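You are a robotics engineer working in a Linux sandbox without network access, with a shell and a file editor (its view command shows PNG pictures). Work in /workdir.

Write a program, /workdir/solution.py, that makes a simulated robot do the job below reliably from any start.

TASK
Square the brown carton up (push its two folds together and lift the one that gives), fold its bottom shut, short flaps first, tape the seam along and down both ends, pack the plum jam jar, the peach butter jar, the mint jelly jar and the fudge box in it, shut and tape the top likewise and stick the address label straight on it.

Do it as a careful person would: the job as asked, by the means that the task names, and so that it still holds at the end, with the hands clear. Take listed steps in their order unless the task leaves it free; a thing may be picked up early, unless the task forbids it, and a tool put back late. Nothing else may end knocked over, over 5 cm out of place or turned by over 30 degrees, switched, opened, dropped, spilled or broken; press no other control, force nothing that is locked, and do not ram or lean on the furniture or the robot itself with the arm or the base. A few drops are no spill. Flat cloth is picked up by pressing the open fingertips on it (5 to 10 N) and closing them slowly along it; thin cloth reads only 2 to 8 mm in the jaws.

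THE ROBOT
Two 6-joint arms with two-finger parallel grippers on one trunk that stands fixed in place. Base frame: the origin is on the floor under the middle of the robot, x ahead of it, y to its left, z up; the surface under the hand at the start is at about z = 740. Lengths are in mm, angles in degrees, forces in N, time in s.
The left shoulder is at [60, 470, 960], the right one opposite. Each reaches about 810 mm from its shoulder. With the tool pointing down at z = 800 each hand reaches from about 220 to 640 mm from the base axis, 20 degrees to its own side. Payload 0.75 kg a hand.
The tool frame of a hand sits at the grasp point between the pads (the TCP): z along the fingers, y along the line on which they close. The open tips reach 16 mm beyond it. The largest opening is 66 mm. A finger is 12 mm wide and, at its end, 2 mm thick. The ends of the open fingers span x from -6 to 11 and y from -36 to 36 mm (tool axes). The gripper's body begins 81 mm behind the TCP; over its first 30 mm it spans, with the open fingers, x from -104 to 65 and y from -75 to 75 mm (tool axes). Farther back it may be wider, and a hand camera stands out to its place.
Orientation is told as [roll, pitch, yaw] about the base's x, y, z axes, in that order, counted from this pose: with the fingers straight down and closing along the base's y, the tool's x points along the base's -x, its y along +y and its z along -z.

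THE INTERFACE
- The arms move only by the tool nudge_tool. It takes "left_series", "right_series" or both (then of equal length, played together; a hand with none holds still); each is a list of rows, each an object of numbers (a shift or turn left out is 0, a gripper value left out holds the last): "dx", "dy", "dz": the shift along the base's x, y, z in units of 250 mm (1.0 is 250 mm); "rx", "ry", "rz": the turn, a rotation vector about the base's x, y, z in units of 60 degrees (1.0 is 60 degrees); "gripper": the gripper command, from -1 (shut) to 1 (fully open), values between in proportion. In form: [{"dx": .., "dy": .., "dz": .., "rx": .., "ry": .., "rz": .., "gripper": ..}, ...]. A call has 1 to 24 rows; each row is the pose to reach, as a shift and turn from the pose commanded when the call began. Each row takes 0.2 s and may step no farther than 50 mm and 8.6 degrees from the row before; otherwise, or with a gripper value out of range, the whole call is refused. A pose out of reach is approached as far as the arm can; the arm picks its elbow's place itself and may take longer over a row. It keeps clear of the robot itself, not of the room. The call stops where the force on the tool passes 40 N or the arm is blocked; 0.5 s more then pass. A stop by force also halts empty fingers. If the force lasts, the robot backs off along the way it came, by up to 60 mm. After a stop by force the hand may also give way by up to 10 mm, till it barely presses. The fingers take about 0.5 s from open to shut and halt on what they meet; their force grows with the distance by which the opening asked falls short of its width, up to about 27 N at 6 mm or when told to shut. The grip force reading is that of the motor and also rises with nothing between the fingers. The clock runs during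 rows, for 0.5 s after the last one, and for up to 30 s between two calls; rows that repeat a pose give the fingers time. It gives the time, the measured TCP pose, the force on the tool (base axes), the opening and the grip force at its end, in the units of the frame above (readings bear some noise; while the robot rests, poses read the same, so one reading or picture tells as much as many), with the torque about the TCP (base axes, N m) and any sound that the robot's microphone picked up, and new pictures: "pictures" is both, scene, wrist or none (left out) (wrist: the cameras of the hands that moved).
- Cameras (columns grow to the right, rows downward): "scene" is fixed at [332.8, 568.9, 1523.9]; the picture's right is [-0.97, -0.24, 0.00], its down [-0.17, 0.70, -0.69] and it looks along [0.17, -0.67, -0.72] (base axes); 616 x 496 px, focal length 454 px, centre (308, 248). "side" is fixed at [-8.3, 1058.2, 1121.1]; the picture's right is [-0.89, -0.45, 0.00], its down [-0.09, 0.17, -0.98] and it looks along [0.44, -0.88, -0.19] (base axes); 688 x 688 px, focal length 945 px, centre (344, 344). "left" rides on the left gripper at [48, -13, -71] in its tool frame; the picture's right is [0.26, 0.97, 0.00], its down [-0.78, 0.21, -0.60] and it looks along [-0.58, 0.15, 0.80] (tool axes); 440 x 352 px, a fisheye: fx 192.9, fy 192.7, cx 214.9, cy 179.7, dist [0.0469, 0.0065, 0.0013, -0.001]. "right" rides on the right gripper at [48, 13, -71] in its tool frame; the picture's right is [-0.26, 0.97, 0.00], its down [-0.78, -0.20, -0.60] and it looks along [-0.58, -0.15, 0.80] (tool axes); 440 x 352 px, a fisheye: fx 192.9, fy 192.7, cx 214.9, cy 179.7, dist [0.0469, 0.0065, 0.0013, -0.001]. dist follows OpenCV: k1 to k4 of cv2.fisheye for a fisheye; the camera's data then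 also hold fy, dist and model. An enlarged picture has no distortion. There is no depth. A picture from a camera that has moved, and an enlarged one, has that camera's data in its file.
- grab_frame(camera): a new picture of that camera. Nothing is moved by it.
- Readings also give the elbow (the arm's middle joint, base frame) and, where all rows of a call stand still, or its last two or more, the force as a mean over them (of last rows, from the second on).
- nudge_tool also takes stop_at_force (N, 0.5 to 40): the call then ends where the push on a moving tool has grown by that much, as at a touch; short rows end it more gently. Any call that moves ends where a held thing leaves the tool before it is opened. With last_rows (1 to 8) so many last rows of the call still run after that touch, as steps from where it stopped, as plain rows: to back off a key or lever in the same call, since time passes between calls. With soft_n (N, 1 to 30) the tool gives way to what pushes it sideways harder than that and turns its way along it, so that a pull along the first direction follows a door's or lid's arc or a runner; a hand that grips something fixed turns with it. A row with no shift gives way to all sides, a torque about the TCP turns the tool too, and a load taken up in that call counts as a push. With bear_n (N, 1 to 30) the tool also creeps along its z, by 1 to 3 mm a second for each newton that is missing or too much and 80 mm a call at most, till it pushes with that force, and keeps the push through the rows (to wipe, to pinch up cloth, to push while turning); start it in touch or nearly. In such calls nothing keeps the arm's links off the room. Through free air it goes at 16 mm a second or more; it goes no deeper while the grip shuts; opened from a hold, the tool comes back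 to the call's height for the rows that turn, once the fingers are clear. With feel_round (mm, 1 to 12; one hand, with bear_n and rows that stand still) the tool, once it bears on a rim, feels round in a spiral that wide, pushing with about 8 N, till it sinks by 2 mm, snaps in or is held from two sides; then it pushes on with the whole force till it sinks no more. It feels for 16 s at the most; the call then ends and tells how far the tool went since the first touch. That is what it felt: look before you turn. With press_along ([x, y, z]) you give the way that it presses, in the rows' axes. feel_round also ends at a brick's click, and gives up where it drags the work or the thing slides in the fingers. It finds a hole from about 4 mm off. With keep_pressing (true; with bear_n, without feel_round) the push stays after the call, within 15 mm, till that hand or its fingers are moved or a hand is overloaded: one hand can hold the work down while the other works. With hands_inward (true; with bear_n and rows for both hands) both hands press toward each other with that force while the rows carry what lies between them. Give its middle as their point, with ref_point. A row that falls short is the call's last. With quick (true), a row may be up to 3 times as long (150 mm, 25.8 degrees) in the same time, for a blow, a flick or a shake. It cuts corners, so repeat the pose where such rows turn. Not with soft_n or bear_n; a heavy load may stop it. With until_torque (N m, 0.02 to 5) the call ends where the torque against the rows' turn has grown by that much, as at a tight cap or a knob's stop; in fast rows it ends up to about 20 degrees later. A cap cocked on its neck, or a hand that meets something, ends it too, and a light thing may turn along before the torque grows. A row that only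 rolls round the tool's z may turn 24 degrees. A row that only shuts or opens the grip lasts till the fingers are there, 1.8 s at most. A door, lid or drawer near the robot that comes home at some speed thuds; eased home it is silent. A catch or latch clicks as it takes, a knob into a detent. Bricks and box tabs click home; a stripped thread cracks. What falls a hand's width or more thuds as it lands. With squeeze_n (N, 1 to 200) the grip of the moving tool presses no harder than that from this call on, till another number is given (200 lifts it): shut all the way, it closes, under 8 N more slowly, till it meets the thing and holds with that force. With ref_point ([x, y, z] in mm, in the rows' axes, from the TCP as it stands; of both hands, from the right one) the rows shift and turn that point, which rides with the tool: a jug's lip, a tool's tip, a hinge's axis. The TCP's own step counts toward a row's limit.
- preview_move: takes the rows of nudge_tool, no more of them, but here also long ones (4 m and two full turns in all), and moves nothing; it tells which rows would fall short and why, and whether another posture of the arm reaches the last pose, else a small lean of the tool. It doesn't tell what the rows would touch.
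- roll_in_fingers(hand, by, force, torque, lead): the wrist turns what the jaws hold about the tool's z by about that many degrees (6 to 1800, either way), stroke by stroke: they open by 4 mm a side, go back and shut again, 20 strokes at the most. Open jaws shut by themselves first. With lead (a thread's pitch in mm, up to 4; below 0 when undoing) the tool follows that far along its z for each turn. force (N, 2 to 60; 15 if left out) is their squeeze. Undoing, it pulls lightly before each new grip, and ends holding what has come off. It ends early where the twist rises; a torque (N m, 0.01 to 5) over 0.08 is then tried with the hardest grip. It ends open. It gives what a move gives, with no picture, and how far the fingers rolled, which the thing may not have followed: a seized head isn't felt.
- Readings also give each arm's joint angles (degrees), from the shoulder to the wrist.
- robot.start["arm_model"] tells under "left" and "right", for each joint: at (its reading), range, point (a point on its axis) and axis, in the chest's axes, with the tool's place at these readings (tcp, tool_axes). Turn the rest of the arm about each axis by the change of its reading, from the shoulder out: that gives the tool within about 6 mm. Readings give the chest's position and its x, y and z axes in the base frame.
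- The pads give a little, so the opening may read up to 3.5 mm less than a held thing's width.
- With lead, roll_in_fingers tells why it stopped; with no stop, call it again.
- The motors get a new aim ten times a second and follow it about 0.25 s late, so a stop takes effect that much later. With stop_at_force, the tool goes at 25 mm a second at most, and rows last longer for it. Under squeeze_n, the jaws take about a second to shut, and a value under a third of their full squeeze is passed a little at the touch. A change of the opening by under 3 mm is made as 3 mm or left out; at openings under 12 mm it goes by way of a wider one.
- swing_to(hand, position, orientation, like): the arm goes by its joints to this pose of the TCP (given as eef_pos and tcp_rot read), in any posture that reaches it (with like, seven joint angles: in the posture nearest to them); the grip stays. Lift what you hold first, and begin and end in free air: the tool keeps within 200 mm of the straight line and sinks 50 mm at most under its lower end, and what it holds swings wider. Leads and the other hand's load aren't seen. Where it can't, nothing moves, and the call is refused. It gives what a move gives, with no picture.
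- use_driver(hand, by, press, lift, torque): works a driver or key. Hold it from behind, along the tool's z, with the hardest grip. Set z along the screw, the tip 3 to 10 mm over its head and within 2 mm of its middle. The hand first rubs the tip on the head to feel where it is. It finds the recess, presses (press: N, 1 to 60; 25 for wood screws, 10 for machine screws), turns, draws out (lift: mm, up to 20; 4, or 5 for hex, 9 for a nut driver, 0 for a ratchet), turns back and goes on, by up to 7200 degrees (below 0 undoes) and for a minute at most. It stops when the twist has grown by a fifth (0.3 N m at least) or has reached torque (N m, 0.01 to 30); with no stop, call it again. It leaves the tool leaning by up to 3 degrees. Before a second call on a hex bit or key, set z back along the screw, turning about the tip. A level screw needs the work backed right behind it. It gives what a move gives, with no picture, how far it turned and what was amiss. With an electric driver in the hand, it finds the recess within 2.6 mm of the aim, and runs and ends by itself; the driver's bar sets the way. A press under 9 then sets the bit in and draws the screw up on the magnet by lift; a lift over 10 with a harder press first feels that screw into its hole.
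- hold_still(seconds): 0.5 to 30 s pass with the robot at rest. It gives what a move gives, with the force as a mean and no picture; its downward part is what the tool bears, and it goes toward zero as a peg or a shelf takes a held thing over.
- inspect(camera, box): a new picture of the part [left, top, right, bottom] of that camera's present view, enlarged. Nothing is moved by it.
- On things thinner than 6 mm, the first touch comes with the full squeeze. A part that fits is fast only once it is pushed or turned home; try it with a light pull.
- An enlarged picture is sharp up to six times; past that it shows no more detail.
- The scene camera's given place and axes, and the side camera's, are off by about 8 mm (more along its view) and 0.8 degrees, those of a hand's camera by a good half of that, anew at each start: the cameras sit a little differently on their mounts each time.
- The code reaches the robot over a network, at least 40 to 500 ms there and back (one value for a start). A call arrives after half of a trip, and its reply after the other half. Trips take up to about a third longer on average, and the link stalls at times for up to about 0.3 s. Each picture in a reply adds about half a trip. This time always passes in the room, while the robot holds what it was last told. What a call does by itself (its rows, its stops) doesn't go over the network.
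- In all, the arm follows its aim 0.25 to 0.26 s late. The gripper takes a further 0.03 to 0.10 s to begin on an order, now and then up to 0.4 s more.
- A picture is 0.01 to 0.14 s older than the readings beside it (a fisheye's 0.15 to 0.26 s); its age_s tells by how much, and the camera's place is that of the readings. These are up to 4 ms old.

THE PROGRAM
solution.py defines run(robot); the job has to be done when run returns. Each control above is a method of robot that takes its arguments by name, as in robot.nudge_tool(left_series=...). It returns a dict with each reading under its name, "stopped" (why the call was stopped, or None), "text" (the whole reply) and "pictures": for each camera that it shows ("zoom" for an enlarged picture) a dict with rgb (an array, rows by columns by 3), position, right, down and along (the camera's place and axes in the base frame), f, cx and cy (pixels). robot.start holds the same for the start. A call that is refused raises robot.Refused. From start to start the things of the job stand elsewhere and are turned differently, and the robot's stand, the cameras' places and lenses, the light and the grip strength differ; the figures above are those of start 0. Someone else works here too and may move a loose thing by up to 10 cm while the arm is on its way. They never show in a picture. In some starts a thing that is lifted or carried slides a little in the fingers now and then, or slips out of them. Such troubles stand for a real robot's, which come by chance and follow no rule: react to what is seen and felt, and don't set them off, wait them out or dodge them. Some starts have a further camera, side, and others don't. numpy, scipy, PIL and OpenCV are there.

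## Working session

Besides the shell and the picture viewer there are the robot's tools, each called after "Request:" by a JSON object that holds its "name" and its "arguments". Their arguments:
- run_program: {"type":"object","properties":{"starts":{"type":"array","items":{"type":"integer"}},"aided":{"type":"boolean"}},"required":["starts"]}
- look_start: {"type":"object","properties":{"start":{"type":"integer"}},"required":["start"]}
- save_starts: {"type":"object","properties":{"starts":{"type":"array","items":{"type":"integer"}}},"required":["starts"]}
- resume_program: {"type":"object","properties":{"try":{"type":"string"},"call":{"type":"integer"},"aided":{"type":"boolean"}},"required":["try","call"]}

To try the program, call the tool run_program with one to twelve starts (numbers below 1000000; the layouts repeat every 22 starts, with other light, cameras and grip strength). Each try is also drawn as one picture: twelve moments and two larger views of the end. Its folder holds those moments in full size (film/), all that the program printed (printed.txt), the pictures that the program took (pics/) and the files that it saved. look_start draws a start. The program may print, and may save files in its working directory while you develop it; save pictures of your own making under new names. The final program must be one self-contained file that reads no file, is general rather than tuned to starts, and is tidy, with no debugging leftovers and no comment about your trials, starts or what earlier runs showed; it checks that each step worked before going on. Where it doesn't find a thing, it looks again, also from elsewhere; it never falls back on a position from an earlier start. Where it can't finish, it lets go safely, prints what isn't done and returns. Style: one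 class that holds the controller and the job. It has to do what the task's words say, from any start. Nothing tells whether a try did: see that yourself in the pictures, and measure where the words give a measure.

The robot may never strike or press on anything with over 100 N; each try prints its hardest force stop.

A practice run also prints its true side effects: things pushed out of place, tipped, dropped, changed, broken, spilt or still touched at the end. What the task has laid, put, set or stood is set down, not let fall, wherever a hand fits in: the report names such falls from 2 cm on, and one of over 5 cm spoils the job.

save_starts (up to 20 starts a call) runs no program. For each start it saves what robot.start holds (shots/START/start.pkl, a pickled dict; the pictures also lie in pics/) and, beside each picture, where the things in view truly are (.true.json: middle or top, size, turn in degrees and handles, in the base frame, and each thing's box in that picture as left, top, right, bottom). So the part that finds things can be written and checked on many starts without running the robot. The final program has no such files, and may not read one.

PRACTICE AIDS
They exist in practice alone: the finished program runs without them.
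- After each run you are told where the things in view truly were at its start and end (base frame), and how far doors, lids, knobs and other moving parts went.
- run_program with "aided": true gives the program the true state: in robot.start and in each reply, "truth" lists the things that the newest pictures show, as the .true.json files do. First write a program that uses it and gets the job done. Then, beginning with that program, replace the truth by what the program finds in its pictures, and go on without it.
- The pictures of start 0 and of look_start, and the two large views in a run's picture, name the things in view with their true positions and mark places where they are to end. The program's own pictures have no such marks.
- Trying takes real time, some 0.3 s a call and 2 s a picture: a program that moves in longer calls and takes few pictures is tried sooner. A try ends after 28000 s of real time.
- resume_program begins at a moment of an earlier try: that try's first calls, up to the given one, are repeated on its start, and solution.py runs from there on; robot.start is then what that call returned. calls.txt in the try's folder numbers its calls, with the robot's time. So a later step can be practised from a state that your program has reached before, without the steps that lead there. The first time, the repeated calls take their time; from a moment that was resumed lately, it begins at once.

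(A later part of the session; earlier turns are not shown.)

```bash
cd /workdir && ./st 107 && wc -l src/*.py
```

```text
204 L6 fudge 843 dr1 ga1 cr1 se9 | taped 4 7; plum:thud; plum:the held thing left the tool; peach:thud; peach:the held thing left the tool; fudge:thud; fudge:the held thing left the tool; fudge:FAILED Unfinished('the fudge box was not found again') ['achieve:2179', 'retrieve:2394', 'retrieve:2138', 'search:2389', 'search:1069']
210 L12 plum 614 dr2 ga1 cr1 se6 | taped 4 7; plum:thud; plum:the held thing left the tool; plum:blocked; plum:the plum jam jar was not gripped; plum:stopped in row 3 (right hand): the force on the tool passed its li; plum:reach@take_hold; plum:a pose was out of reach; plum:reach@back_off; plum:stopped in row 7 (left hand): the force on the tool passed its lim; plum:stopped in row 7 (left hand): the force on the tool passed its lim; plum:stopped in row 7 (left hand): the force on the tool passed its lim; plum:FAILED Unfinished('stopped in row 7 (left hand): the force on the tool passed its limit at 40 N (the readings are from after the stop) (hand on the other arm ['achieve:2186']
211 L13 plum 678 dr1 ga1 cr1 se4 | taped 4 7; tip1:blocked; plum:thud; plum:the held thing left the tool; plum:FAILED Unfinished('the plum jam jar was not found again') ['achieve:2179', 'retrieve:2394', 'retrieve:2138', 'search:2389', 'search:1069']
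212 L14 peach 745 dr4 ga1 cr1 se8 | taped 4 7; plum:the held thing left the tool; peach:the held thing left the tool; peach:reach@take_hold; peach:a pose was out of reach; peach:reach@back_off; peach:reach@back_off; peach:reach@back_off; peach:reach@take_hold; peach:a pose was out of reach; peach:reach@back_off; peach:reach@take_hold; peach:a pose was out of reach; peach:reach@back_off; peach:reach@back_off; peach:reach@back_off; peach:reach@take_hold; peach:a pose was out of reach; peach:reach@back_off; peach:reach@take_hold; peach:a pose was out of reach; peach:reach@back_off; peach:reach@back_off; peach:reach@back_off; peach:reach@take_hold; peach:a pose was out of reach; peach:reach@back_off; peach:FAILED Unfinished('a pose was out of reach') ['achieve:2186']
213 L15 fudge 1124 dr2 ga2 cr1 se13 | bottom:blocked; taped 4 7; plum:thud; plum:the held thing left the tool; mint:thud; mint:the held thing left the tool; mint:the mint jelly jar was not gripped; mint:the mint jelly jar did not get to its place; fudge:thud; fudge:the held thing left the tool; fudge:FAILED Unfinished('the fudge box was not found again') ['achieve:2179', 'retrieve:2394', 'retrieve:2138', 'search:2389', 'search:1069']
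214 L16 THROUGH 1445 dr1 ga1 cr1 se10 | taped 5 8; plum:thud; plum:the held thing left the tool; plum:stopped in row 5 (left hand): the held thing left the tool; the co; peach:thud; peach:the held thing left the tool; mint:thud; mint:stopped in row 6 (right hand): the held thing left the tool; the c; fudge:thud; fudge:the held thing left the tool; top:the held thing left the tool; taped 5 8; stuck 0.75 [ 0.8 30.9 0. ] -7.10542735
215 L17 plum 598 se16 dr1 ga1 cr1 | bottom:blocked; taped 5 8; plum:thud; plum:the held thing left the tool; plum:stopped in row 2 (left hand): the force on the tool passed its lim; plum:blocked; plum:stopped in row 5 (left hand): the arm was blocked (hand on somethi; plum:blocked; plum:stopped in row 5 (left hand): the arm was blocked (hand on somethi; plum:FAILED Unfinished('the plum jam jar was not found again') ['achieve:2179', 'retrieve:2394', 'retrieve:2138', 'search:2389', 'search:1069']
216 L18 peach 537 dr1 ga1 cr1 se7 | taped 4 7; peach:thud; peach:the held thing left the tool; peach:reach@take_hold; peach:a pose was out of reach; peach:reach@back_off; peach:reach@back_off; peach:reach@take_hold; peach:a pose was out of reach; peach:reach@take_hold; peach:a pose was out of reach; peach:reach@back_off; peach:reach@take_hold; peach:a pose was out of reach; peach:reach@back_off; peach:reach@take_hold; peach:a pose was out of reach; peach:reach@back_off; peach:reach@back_off; peach:reach@take_hold; peach:a pose was out of reach; peach:reach@back_off; peach:FAILED Unfinished('a pose was out of reach') ['achieve:2186']
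217 L19 peach 731 dr1 ga1 cr1 se15 | taped 5 8; tip1:blocked; plum:thud; plum:the held thing left the tool; peach:thud; peach:the held thing left the tool; peach:the peach butter jar was not gripped; peach:stopped in row 6 (left hand): the force on the tool passed its lim; peach:blocked; peach:the peach butter jar was not gripped; peach:reach@take_hold; peach:a pose was out of reach; peach:reach@back_off; peach:blocked; peach:stopped in row 5 (right hand): the force on the tool passed its li; peach:reach@take_hold; peach:reach@take_hold; peach:a pose was out of reach; peach:FAILED Unfinished('a pose was out of reach') ['achieve:2186']
218 L20 plum 589 dr2 ga1 cr1 se15 | bottom:blocked; taped 4 7; plum:the held thing left the tool; plum:thud; plum:stopped in row 7 (left hand): the held thing left the tool; the co; plum:the plum jam jar slipped; plum:thud; plum:FAILED Unfinished('the plum jam jar was not found again') ['achieve:2179', 'retrieve:2394', 'retrieve:2138', 'search:2389', 'search:1069']
   303 src/a_geometry.py
   269 src/b_control.py
    87 src/c_calibrate.py
   106 src/d_see.py
   184 src/e_fit.py
   155 src/j_find.py
   249 src/k_open.py
   221 src/m_pack.py
   167 src/n_shut.py
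   172 src/o_tape.py
    72 src/p_label.py
   165 src/q_rescue.py
    60 src/x_job.py
  2210 total
```

```bash
cd /workdir && cat src/q_rescue.py src/m_pack.py src/x_job.py
```

```text
    # ------------------------------------------------------------------ fetching what has fallen

    def take_hold(self, side, pose, before, opening):
        """Comes down to a pose by way of the one before it, and shuts the fingers."""
        self.swing(side, within_reach(side, (before[0] + Z * 120, before[1])))
        self.go(side, within_reach(side, before) + (opening,), speed=80)
        self.settle(side)
        self.go(side, pose, speed=50)
        self.grip(side, 0, squeeze_n=200)

    def rescue_jar(self, name, rest):
        """Takes a jar that has fallen over, or into the carton, and stands it up at a free spot.

        One that the hand can't take from the lid's end is first laid down with its lid nearer.
        """
        def poses(centre, axes, pitch, roll):
            rot = axes @ hand(0, pitch, roll)
            point = centre + axes[:, 2] * 12 - rot[:, 2] * 8
            return (point, rot), (point - 45 * rot[:, 2], rot)

        def best(side, options):
            return min(((self.strain(name, side, way), way) for way in options), key=lambda way: way[0])

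        (centre, yaw), (turn, height), ways = self.things[name], RESTS[name][rest], []
        centre = vec(*centre[:2], TABLE + height + BOTTOM * self.inside(centre))
        for side in SIGN:
            spot = self.free_spot(name, side)
            inward = bearing(SHOULDER[side] - spot)
            for hold in itertools.product((-40, -20, 0, 24, 32, 40, 50, 62, 76, 90), (0, 180)):
                upright = hold[0] > 0
                cost, take = best(side, [poses(centre, rz(yaw) @ turn @ rz(a), *hold)
                                         for a in range(0, 360, 15)])
                more, put = best(side, [poses(spot + Z * 33, rz(a), *hold) for a in range(0, 360, 15)]
                                 if upright else
                                 [poses(spot + Z * 26, rz(inward + a) @ ry(90) @ rz(over), *hold)
                                  for a in range(-90, 91, 30) for over in (0, 180)])
                ways.append((cost + more + 50 * (not upright), side, spot, take, put[0]))
        cost, side, spot, take, (point, rot) = min(ways, key=lambda way: way[0])
        if cost == math.inf:
            raise Unfinished(f'the {name} fell out of reach')
        self.trace('! rescue', side, round(cost), take[0][1][:, 2], rot[:, 2], spot)
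        self.take_hold(side, *take, 66)
        expect(self.holds(side, name), f'the {name} was not gripped')
        self.payload[side], self.held, self.way_back = .2, (name, side), [take[0]]
        self.carry(self.shifted(side, Z * 200), speed=80)
        self.turn_to(side, within_reach(side, (point + Z * 200, rot)))
        self.way_back = [(point, rot)]
        self.put(name, spot, 0)
        self.carry((point + Z * 15, rot), speed=80)
        self.set_down(point - Z, 66)
        self.go(side, (point - 45 * rot[:, 2], rot), speed=60)
        self.rise(side)

    def laying_down(self, roll, angle):
        """The hand on the end of the handle, with the gun's nose at its place and its end raised."""
        centre, yaw = self.gun_place
        c, s = cos_sin(angle)
        point = vec(*centre[:2], TABLE) + rz(yaw) @ vec(153 - 292 * c, -GUN_CENTRE[1], 292 * s + 29 * c)
        return point, hand(yaw, 84 - angle / 2, roll)

    def fetch_gun(self, rest):
        """Carries the fallen gun back, or first draws it to where its handle can be taken."""
        (centre, yaw), (turn, height), ways = self.things[GUN], RESTS[GUN][rest], [(math.inf,)]
        centre, axes = vec(*centre[:2], TABLE + height), rz(yaw) @ turn
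        for lean, pitch, roll in itertools.product((-10, 0, 10), range(40, 141, 10), (0, 180)):
            rot = rz(yaw) @ rx(lean) @ hand(0, pitch, roll)
            point = centre - axes @ (X * 45 + GUN_CENTRE) - rot[:, 2] * 4
            poses, end = ((point, rot), (point - 45 * rot[:, 2], rot)), 180 * (rot[:, 1] @ axes[:, 1] < 0)
            if rest != 'standing' and all(
                    joint_room(self.postures('right', self.laying_down(end, a))[0]) > 3 for a in (0, 80)):
                ways.append((self.strain(GUN, 'right', poses, 48, 0) + (abs(lean) + abs(pitch - 90)) / 4,
                             poses, end))
        cost, *way = min(ways, key=lambda way: way[0])
        self.trace('! fetch', cost)
        if cost > 60 and self.draw_gun(centre, axes, rest == 'standing'):
            return
        if not way:
            raise Unfinished('the tape gun fell out of reach')
        self.carry_gun_back(axes[:, 0], *way)

    def draw_gun(self, centre, axes, standing):
        """Draws the gun along, if it can be reached.

        It is taken by its nose, or by fingertips pressed on its roll, which also lays it flat.
        """
        def awkward(shift):
            room = min(self.clearance(outline + shift * t, [GUN]) for t in (.5, 1))
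            return abs(math.dist((handle + shift)[:2], SHOULDER['right'][:2]) - 500) + 3 * max(0, 30 - room)

        handle, top, nose = (centre + axes @ (part - GUN_CENTRE) for part in (0, ROLL, ROLLER))
        top[2], ways = TABLE + (106 if standing else 55), []
        outline = rectangle(140, 50, 20) @ rz(self.things[GUN][1]).T + (*centre[:2], TABLE)
        for side in SIGN:
            heading = bearing(top - SHOULDER[side])
            for nearer, pitch in itertools.product((0, 20, 40)[:3 - standing], (66, 75)):
                point, rot = tips_at(top - rz(heading) @ X * nearer, hand(heading, pitch))
                ways.append((nearer - pitch / 4, side, [(point - Z * 12, rot), (point + Z * 30, rot)], 0))
            for lean, pitch, roll in itertools.product((-20, 0, 20), (45, 65, 90, 115), (0, 180)):
                for rot in (axes @ rx(lean + over) @ hand(180, pitch, roll) for over in (0, 180)):
                    ways.append((70 + abs(lean), side, [(nose - rot[:, 2] * back, rot) for back in (12, 60)], 66))
        cost, side, (near, far), opening = min(
            ((cost + self.strain(GUN, *way, 0), *way) for cost, *way in ways), key=lambda way: way[0])
        if cost == math.inf:
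            return False
        shift = min([axes[:, 2] * k * 70 for k in (1, -1)] if standing and not opening else
                    [rz(a) @ X * length for a in range(0, 360, 15) for length in (60, 130)], key=awkward)
        self.trace('! draw', side, round(cost), opening, near[1][:, 2] * 10, shift)
        self.take_hold(side, near, far, opening)
        self.trace('took')
        self.go(side, within_reach(side, self.shifted(side, shift)), speed=50)
        self.trace('drawn')
        self.let_go(side, opening)
        self.go(side, within_reach(side, self.shifted(side, far[0] - near[0])))
        self.rise(side, 980)
        self.put(GUN, centre + shift, self.things[GUN][1])
        return True

    @staticmethod
    def drawn_in(point, distance):
        """The point, brought to within this distance of the right shoulder as seen from above."""
        out = (point - SHOULDER['right']) * (1, 1, 0)
        return point - unit(out) * max(0, np.linalg.norm(out) - distance)

    def carry_gun_back(self, along, poses, roll):
        """Lifts the gun by the end of its handle till it hangs, and lays it down nose first."""
        self.take_hold('right', *poses, 48)
        expect(self.holds('right', GUN), 'the tape gun was not gripped')
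        point, rot = self.goal('right')
        upright = rz(bearing(rot[:, 1]) - 90) @ DOWN
        self.payload['right'] = .45
        for angle in (20, 45, 70):
            c, s = cos_sin(angle)
            raised = self.drawn_in(point + along * 280 * (1 - c) + Z * 280 * s, 700 - 3 * angle)
            self.go('right', within_reach('right', (raised, upright)), speed=80)
            self.trace('raised', angle)
        above = vec(*self.drawn_in(self.gun_place[0], 430)[:2], 1120)
        self.go('right', (vec(*self.drawn_in(raised, 450)[:2], 1120), upright), (above, upright), speed=80)
        self.trace('hanging')
        self.turn_to('right', (above, hand(self.gun_place[1], 90, roll)))
        point, rot = self.laying_down(roll, 80)
        self.go('right', (point + Z * 60, rot), speed=80)
        self.settle('right', within=4)
        self.trace('over')
        self.go('right', *[self.laying_down(roll, a) for a in range(80, -1, -10)], speed=60)
        self.put(GUN, *self.gun_place)
        self.leave_gun()

    def retrieve(self):
        """Finds the thing that has left the fingers, and sets it where it can be taken as usual."""
        name, side = self.lost
        for _ in range(7):
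            rest = self.search(name, side, 240 if name == GUN else 170)
            centre, yaw = self.things[name]
            if name == FUDGE and self.inside(centre):
                self.packed[name] = side
            if name in JARS and (rest or self.inside(centre)):
                self.rescue_jar(name, rest)
            elif name == GUN and (rest or abs(wrap(yaw - self.gun_place[1])) > 20
                                  or math.dist(centre[:2], self.gun_place[0][:2]) > 50):
                self.fetch_gun(rest)
            else:
                self.lost = None
                return
        raise Unfinished(f'the {name} could not be fetched')

    # ------------------------------------------------------------------ packing

    def grasp(self, name, heading, flatter):
        """The pose that holds an item, and the one to come at it from.

        A jar is come at level, so that the fingers centre it, the box from above.
        """
        box, rot = name == FUDGE, hand(heading, PACK_PITCH - flatter)
        point = (vec(*self.things[name][0][:2], TABLE + (31 if box else 51))
                 + rz(heading) @ X * 6 * box - rot[:, 2] * 8)
        return (point, rot), (point - 45 * unit(rot[:, 2] * (1, 1, box or flatter < 0)), rot)

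    def strain(self, name, side, poses, opening=66, spare=5):
        """How awkward a pose at a thing and the one to come from are, and how tight the room is."""
        joints = [self.postures(side, pose)[0] for pose in poses]
        if reach(side, *poses[0]) > 600 - 2 * spare or min(map(joint_room, joints)) < spare:
            return math.inf
        outline = np.vstack([hand_outline(side, pose, opening) for pose in poses])
        inside = self.inside(poses[0][0])
        room = min(self.clearance(outline, (name, CARTON) if inside else (name,)), outline[:, 2].min() - TABLE + 10,
                   np.maximum(outline[:, 0] - PLATFORM[0], outline[:, 2] - PLATFORM[1]).min())
        if inside:  # the flaps above the walls give way
            local = (outline - self.things[CARTON][0]) @ rz(self.things[CARTON][1])
            within = local[:, 2].clip(0) / 4 - outside(local, 0, 0, HALF_LENGTH, HALF_WIDTH, 0)
            room = min(room, np.maximum(within, local[:, 2] - 74).min())
        return (4 * max(0, 15 - room) + 2 * max(0, 22 - min(q[4] for q in joints))
                + (max(abs(q[3]) for q in joints) + abs(joints[0][5]) + reach(side, poses[0][0], DOWN)) / 20)

    def grasp_cost(self, name, side, heading, flatter):
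        return (self.strain(name, side, self.grasp(name, heading, flatter))
                + 2 * abs(flatter) + 25 * self.askew(name, heading))

    def askew(self, name, heading):
        return name == FUDGE and abs(wrap(self.things[name][1] - heading, 180)) > 7

    def jars_of(self, side):
        """The jars that an arm has packed, or that stand on its side for it to pack."""
        return {jar for jar in JARS if self.packed.get(jar) == side
                or self.things[jar][0][1] * SIGN[side] > 100 and jar not in self.packed}

    def choose_grasp(self, name):
        """The arm, and the heading and flatness of its hand, that suit an item best."""
        sides = [side for side in SIGN if name == FUDGE or len(self.jars_of(side) - {name}) < 2]
        ways = itertools.product(sides, wrap(self.things[name][1] + np.arange(0, 360, 15)),
                                 (0, 8, 16, 28, -28))
        way = min(ways, key=lambda way: self.grasp_cost(name, *way))
        if self.grasp_cost(name, *way) == math.inf:
            raise Unfinished(f'the {name} is out of reach')
        return way

    def holds(self, side, name):
        return abs(self.opening(side) - WIDTHS[name] + 1) < (4 if name in JARS else 6)

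    def come_to(self, name, side, near, flipped=False):
        """Brings the open hand to a pose near a thing, looking on the way whether that stays put."""
        point, rot = near()
        self.swing(side, within_reach(side, (vec(*point[:2], 925), rot)), flipped=flipped)
        self.grip(side, 66)
        if not self.still_there(name, side):
            return False
        point, rot = near()
        self.go(side, within_reach(side, (vec(*point[:2], max(point[2], 838)), rot)))
        if not self.still_there(name, side):
            return False
        self.go(side, within_reach(side, near()))
        self.settle(side)
        return True

    def turn_box(self, side, heading):
        """Turns the fudge box where it lies, till it points along a heading."""
        def pose(turned, up=0):
            centre, yaw = self.things[FUDGE]
            turn = wrap(heading - yaw, 180)
            rot = within_reach(side, (centre, hand(wrap(yaw + turn / 2, 180) + turn * (turned - .5))))[1]
            return tips_at(vec(*centre[:2], TABLE + 19 + up), rot)

        if self.come_to(FUDGE, side, lambda: pose(0, 45)):
            self.go(side, pose(0), speed=40)
            self.grip(side, 0, squeeze_n=8)
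            self.go(side, pose(.3), pose(.6), pose(1))
            self.trace('turned', heading)
            self.let_go(side, 66)
            self.things[FUDGE] = self.things[FUDGE][0], heading

    def pick(self, name):
        """Takes an item up. Gives the arm, and the heading and flatness of its hand."""
        for _ in range(6):
            side, heading, flatter = self.choose_grasp(name)
            if self.askew(name, heading):
                self.turn_box(side, heading)
            elif (self.come_to(name, side, lambda: self.grasp(name, heading, flatter)[1])
                  and not self.askew(name, heading)):
                break
            self.rise(side)
        else:
            raise Mishap(f'the {name} could not be got at')
        grasp = self.grasp(name, heading, flatter)[0]
        self.go(side, grasp, speed=60)
        self.grip(side, 0, squeeze_n=10 if name == FUDGE else 200)
        self.trace('picked', name, heading, flatter)
        expect(self.holds(side, name), f'the {name} was not gripped')
        self.payload[side], self.held, self.way_back = .1 if name == FUDGE else .2, (name, side), [grasp]
        foot = vec(*self.things[name][0][:2], TABLE)
        aside = max([0 * X] + [rz(a) @ X * 10 for a in range(0, 360, 45)],
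                    key=lambda shift: min(40, self.clearance((foot + shift)[None], [name])))
        self.carry(self.shifted(side, aside + Z * 15), speed=40)
        return side, heading, flatter

    def carry(self, *waypoints, speed=150):
        """Moves the held item on, noting the way back and checking that it is still held."""
        name, side = self.held
        for waypoint in waypoints:
            self.go(side, within_reach(side, waypoint), speed=speed)
            self.way_back.insert(0, self.goal(side))
            expect(self.holds(side, name), f'the {name} slipped')

    def carry_over(self, end, turn):
        """Lifts the held item and takes it level to a pose, turning by this angle on the way."""
        point, rot = self.goal(self.held[1])
        lifted = vec(*point[:2], end[0][2])
        self.carry((lifted, rot), ((lifted + end[0]) / 2, rz(turn / 2) @ rot), end)

    def set_down(self, point, opening):
        name, side = self.held
        self.lower(side, point[2])
        self.trace('down')
        expect(self.holds(side, name) and math.dist(self.pose(side)[0], point) < 16,
               f'the {name} did not get to its place')
        self.let_go(side, opening)
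        self.held = None

    def in_lane(self, name, centre):
        """Whether an item here would be in the way of the work on the carton."""
        if centre[0] < 605 and abs(centre[1] - self.work_place()[1]) < 270:
            return True
        return self.shape == 'flat' and block_distance(self.swept, BLOCKS[name], centre, 0) < 25

    def free_spot(self, name, side):
        """A bare place aside, handy for this arm and near the item."""
        centre = self.things[name][0]
        spots = [vec(x, y * SIGN[side], TABLE) for x in range(420, 641, 20) for y in range(200, 561, 20)]
        return min(spots, key=lambda spot: (
            1000 * (self.in_lane(name, spot) or not self.is_bare(spot))
            + 10 * max(0, 90 - self.clearance(spot[None], [name]))
            + abs(np.linalg.norm((spot - SHOULDER[side])[:2]) - 550)
            + np.linalg.norm(spot - centre) / 5))

    def set_aside(self, name, side, heading, flatter):
        """Carries the held item to a free spot and turns it for a good grasp."""
        old, spot = self.things[name], self.free_spot(name, side)

        def cost(new):
            self.things[name] = spot, new
            return (self.grasp_cost(name, side, new, flatter) + self.grasp_cost(name, side, new, 0)
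                    + abs(new - heading) / 15)

        new = min(range(-90, 91, 15), key=cost)
        point, rot = self.grasp(name, new, flatter)[0]
        self.things[name] = old
        self.trace('! aside', name, spot)
        self.carry_over((point + Z * 95, rot), new - heading)
        self.carry((point + Z * 15, rot))
        self.set_down(point - Z, 66)
        self.things[name] = spot, new
        self.rise(side)

    def clear_lane(self):
        self.widen_gap()
        self.plan_squaring()
        for name in ITEMS:
            if self.in_lane(name, self.things[name][0]):
                self.set_aside(name, *self.pick(name))
        return True

    def put_in(self, name, side, heading):
        """Takes the held item in at the far side, where the hand fits, and over to its slot."""
        (centre, yaw), k = self.things[CARTON], SIGN[side]
        level = self.way_back[-1][0][2] + 7

        def place(x, y):
            return centre + rz(yaw) @ vec(x, -k * y, 0)

        def pose(x, y, above, turn):
            rot = hand(yaw - k * (90 - turn), PACK_PITCH)
            return within_reach(side, (vec(*(place(x, y) - rot[:, 2] * 8)[:2], level + above), rot))

        jars = list(self.packed.values()).count(side)
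        if name == FUDGE:
            entry, x, y, turn = 31, 6 * (jars == 1), 27, 0
        else:
            entry, x, y, turn = 37, 120 * jars - 60, 36, 90 * jars - 45
        self.carry_over(pose(0, entry, 200, 0), yaw - k * 90 - heading)
        self.carry(pose(0, entry, 178, 0), speed=60)
        self.settle(side, within=3)
        self.carry(pose(0, entry, 48, 0), speed=70)
        self.trace('in')
        self.carry(pose(x, y, 8, turn), speed=40)
        self.set_down(pose(x, y, -2, turn)[0], WIDTHS[name] + 8)
        self.packed[name], self.things[name] = side, (place(x, y), yaw + 90)
        self.go(side, pose(x * .8, entry, 35, turn * .8), pose(0, entry, 55, 0), speed=50)
        self.go(side, pose(0, entry, 150, 0))
        self.shift(side, vec(-40, k * 170, 20), 66)

    def pack(self, name):
        if name not in self.packed:
            self.find_carton('upright')
            side, heading, flatter = self.pick(name)
            if flatter:
                self.set_aside(name, side, heading, flatter)
            else:
                self.put_in(name, side, heading)
        return name in self.packed

    def put_item_back(self):
        """After a mishap: takes the item back the way it came."""
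        side, (point, rot) = self.held[1], self.way_back.pop()
        self.go(side, *self.way_back, (point + Z * 8, rot), speed=70)
        self.lower(side, point[2] - 1)
        self.let_go(side, 66)
        self.held = None

    # ------------------------------------------------------------------ the job

    def recover(self):
        """After a mishap: puts back what is held, notes what is lost, and takes both hands clear."""
        name, side = self.held or (None, 'right')
        self.back_off(SIDE[-SIGN[side]])
        with contextlib.suppress(Mishap):
            if name in ITEMS and self.holds(side, name):
                self.put_item_back()
            elif name and self.holds(side, name):
                self.rise(side, self.things[CARTON][0][2] + 280)
                self.go(side, self.roller_at(0, 120, 45), speed=80)
                self.put_gun_back()
        if self.held:
            self.lost, self.held = self.held, None
            if self.holds(side, name):
                with contextlib.suppress(Mishap):
                    self.lower(side, TABLE + 25, options={'stop_at_force': 15})
            self.put(name, self.tips(side), 0)
        self.back_off(side)

    def achieve(self, step, *arguments):
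        """Repeats a step, which looks before it acts, until it finds its work done."""
        trouble = 'it did not work out'
        for self.tries in range(7):
            try:
                if self.lost:
                    self.retrieve()
                if step(*arguments):
                    return
            except (Mishap, self.robot.Refused) as mishap:
                trouble = str(mishap)
                self.trace('! MISHAP', mishap)
                self.recover()
        raise Unfinished(trouble)

    def steps(self):
        return [('find the things', self.survey),
                ('clear the middle of the table', self.clear_lane),
                ('square the carton up', self.square_up),
                ('stand it bottom up', self.stand_up),
                ('fold the short bottom flaps', self.fold_short_flaps),
                ('shut and tape the bottom', self.seal, 'inverted', self.shut_bottom),
                ('tip the carton on its end', self.tip_over, 'inverted', 'lying'),
                ('turn it upright', self.tip_over, 'lying', 'upright'),
                *[(f'pack the {name}', self.pack, name) for name in ITEMS],
                ('shut and tape the top', self.seal, 'upright', self.shut_top),
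                ('stick the label on', self.stick_label)]

    def do_job(self):
        steps = self.steps()
        try:
            while steps:
                self.achieve(*steps[0][1:])
                del steps[0]
            print('The carton is packed, taped and labelled.')
        except Unfinished as trouble:
            self.recover()
            print(f'Stopped, as {trouble}. Not done:', '; '.join(step[0] for step in steps))
```

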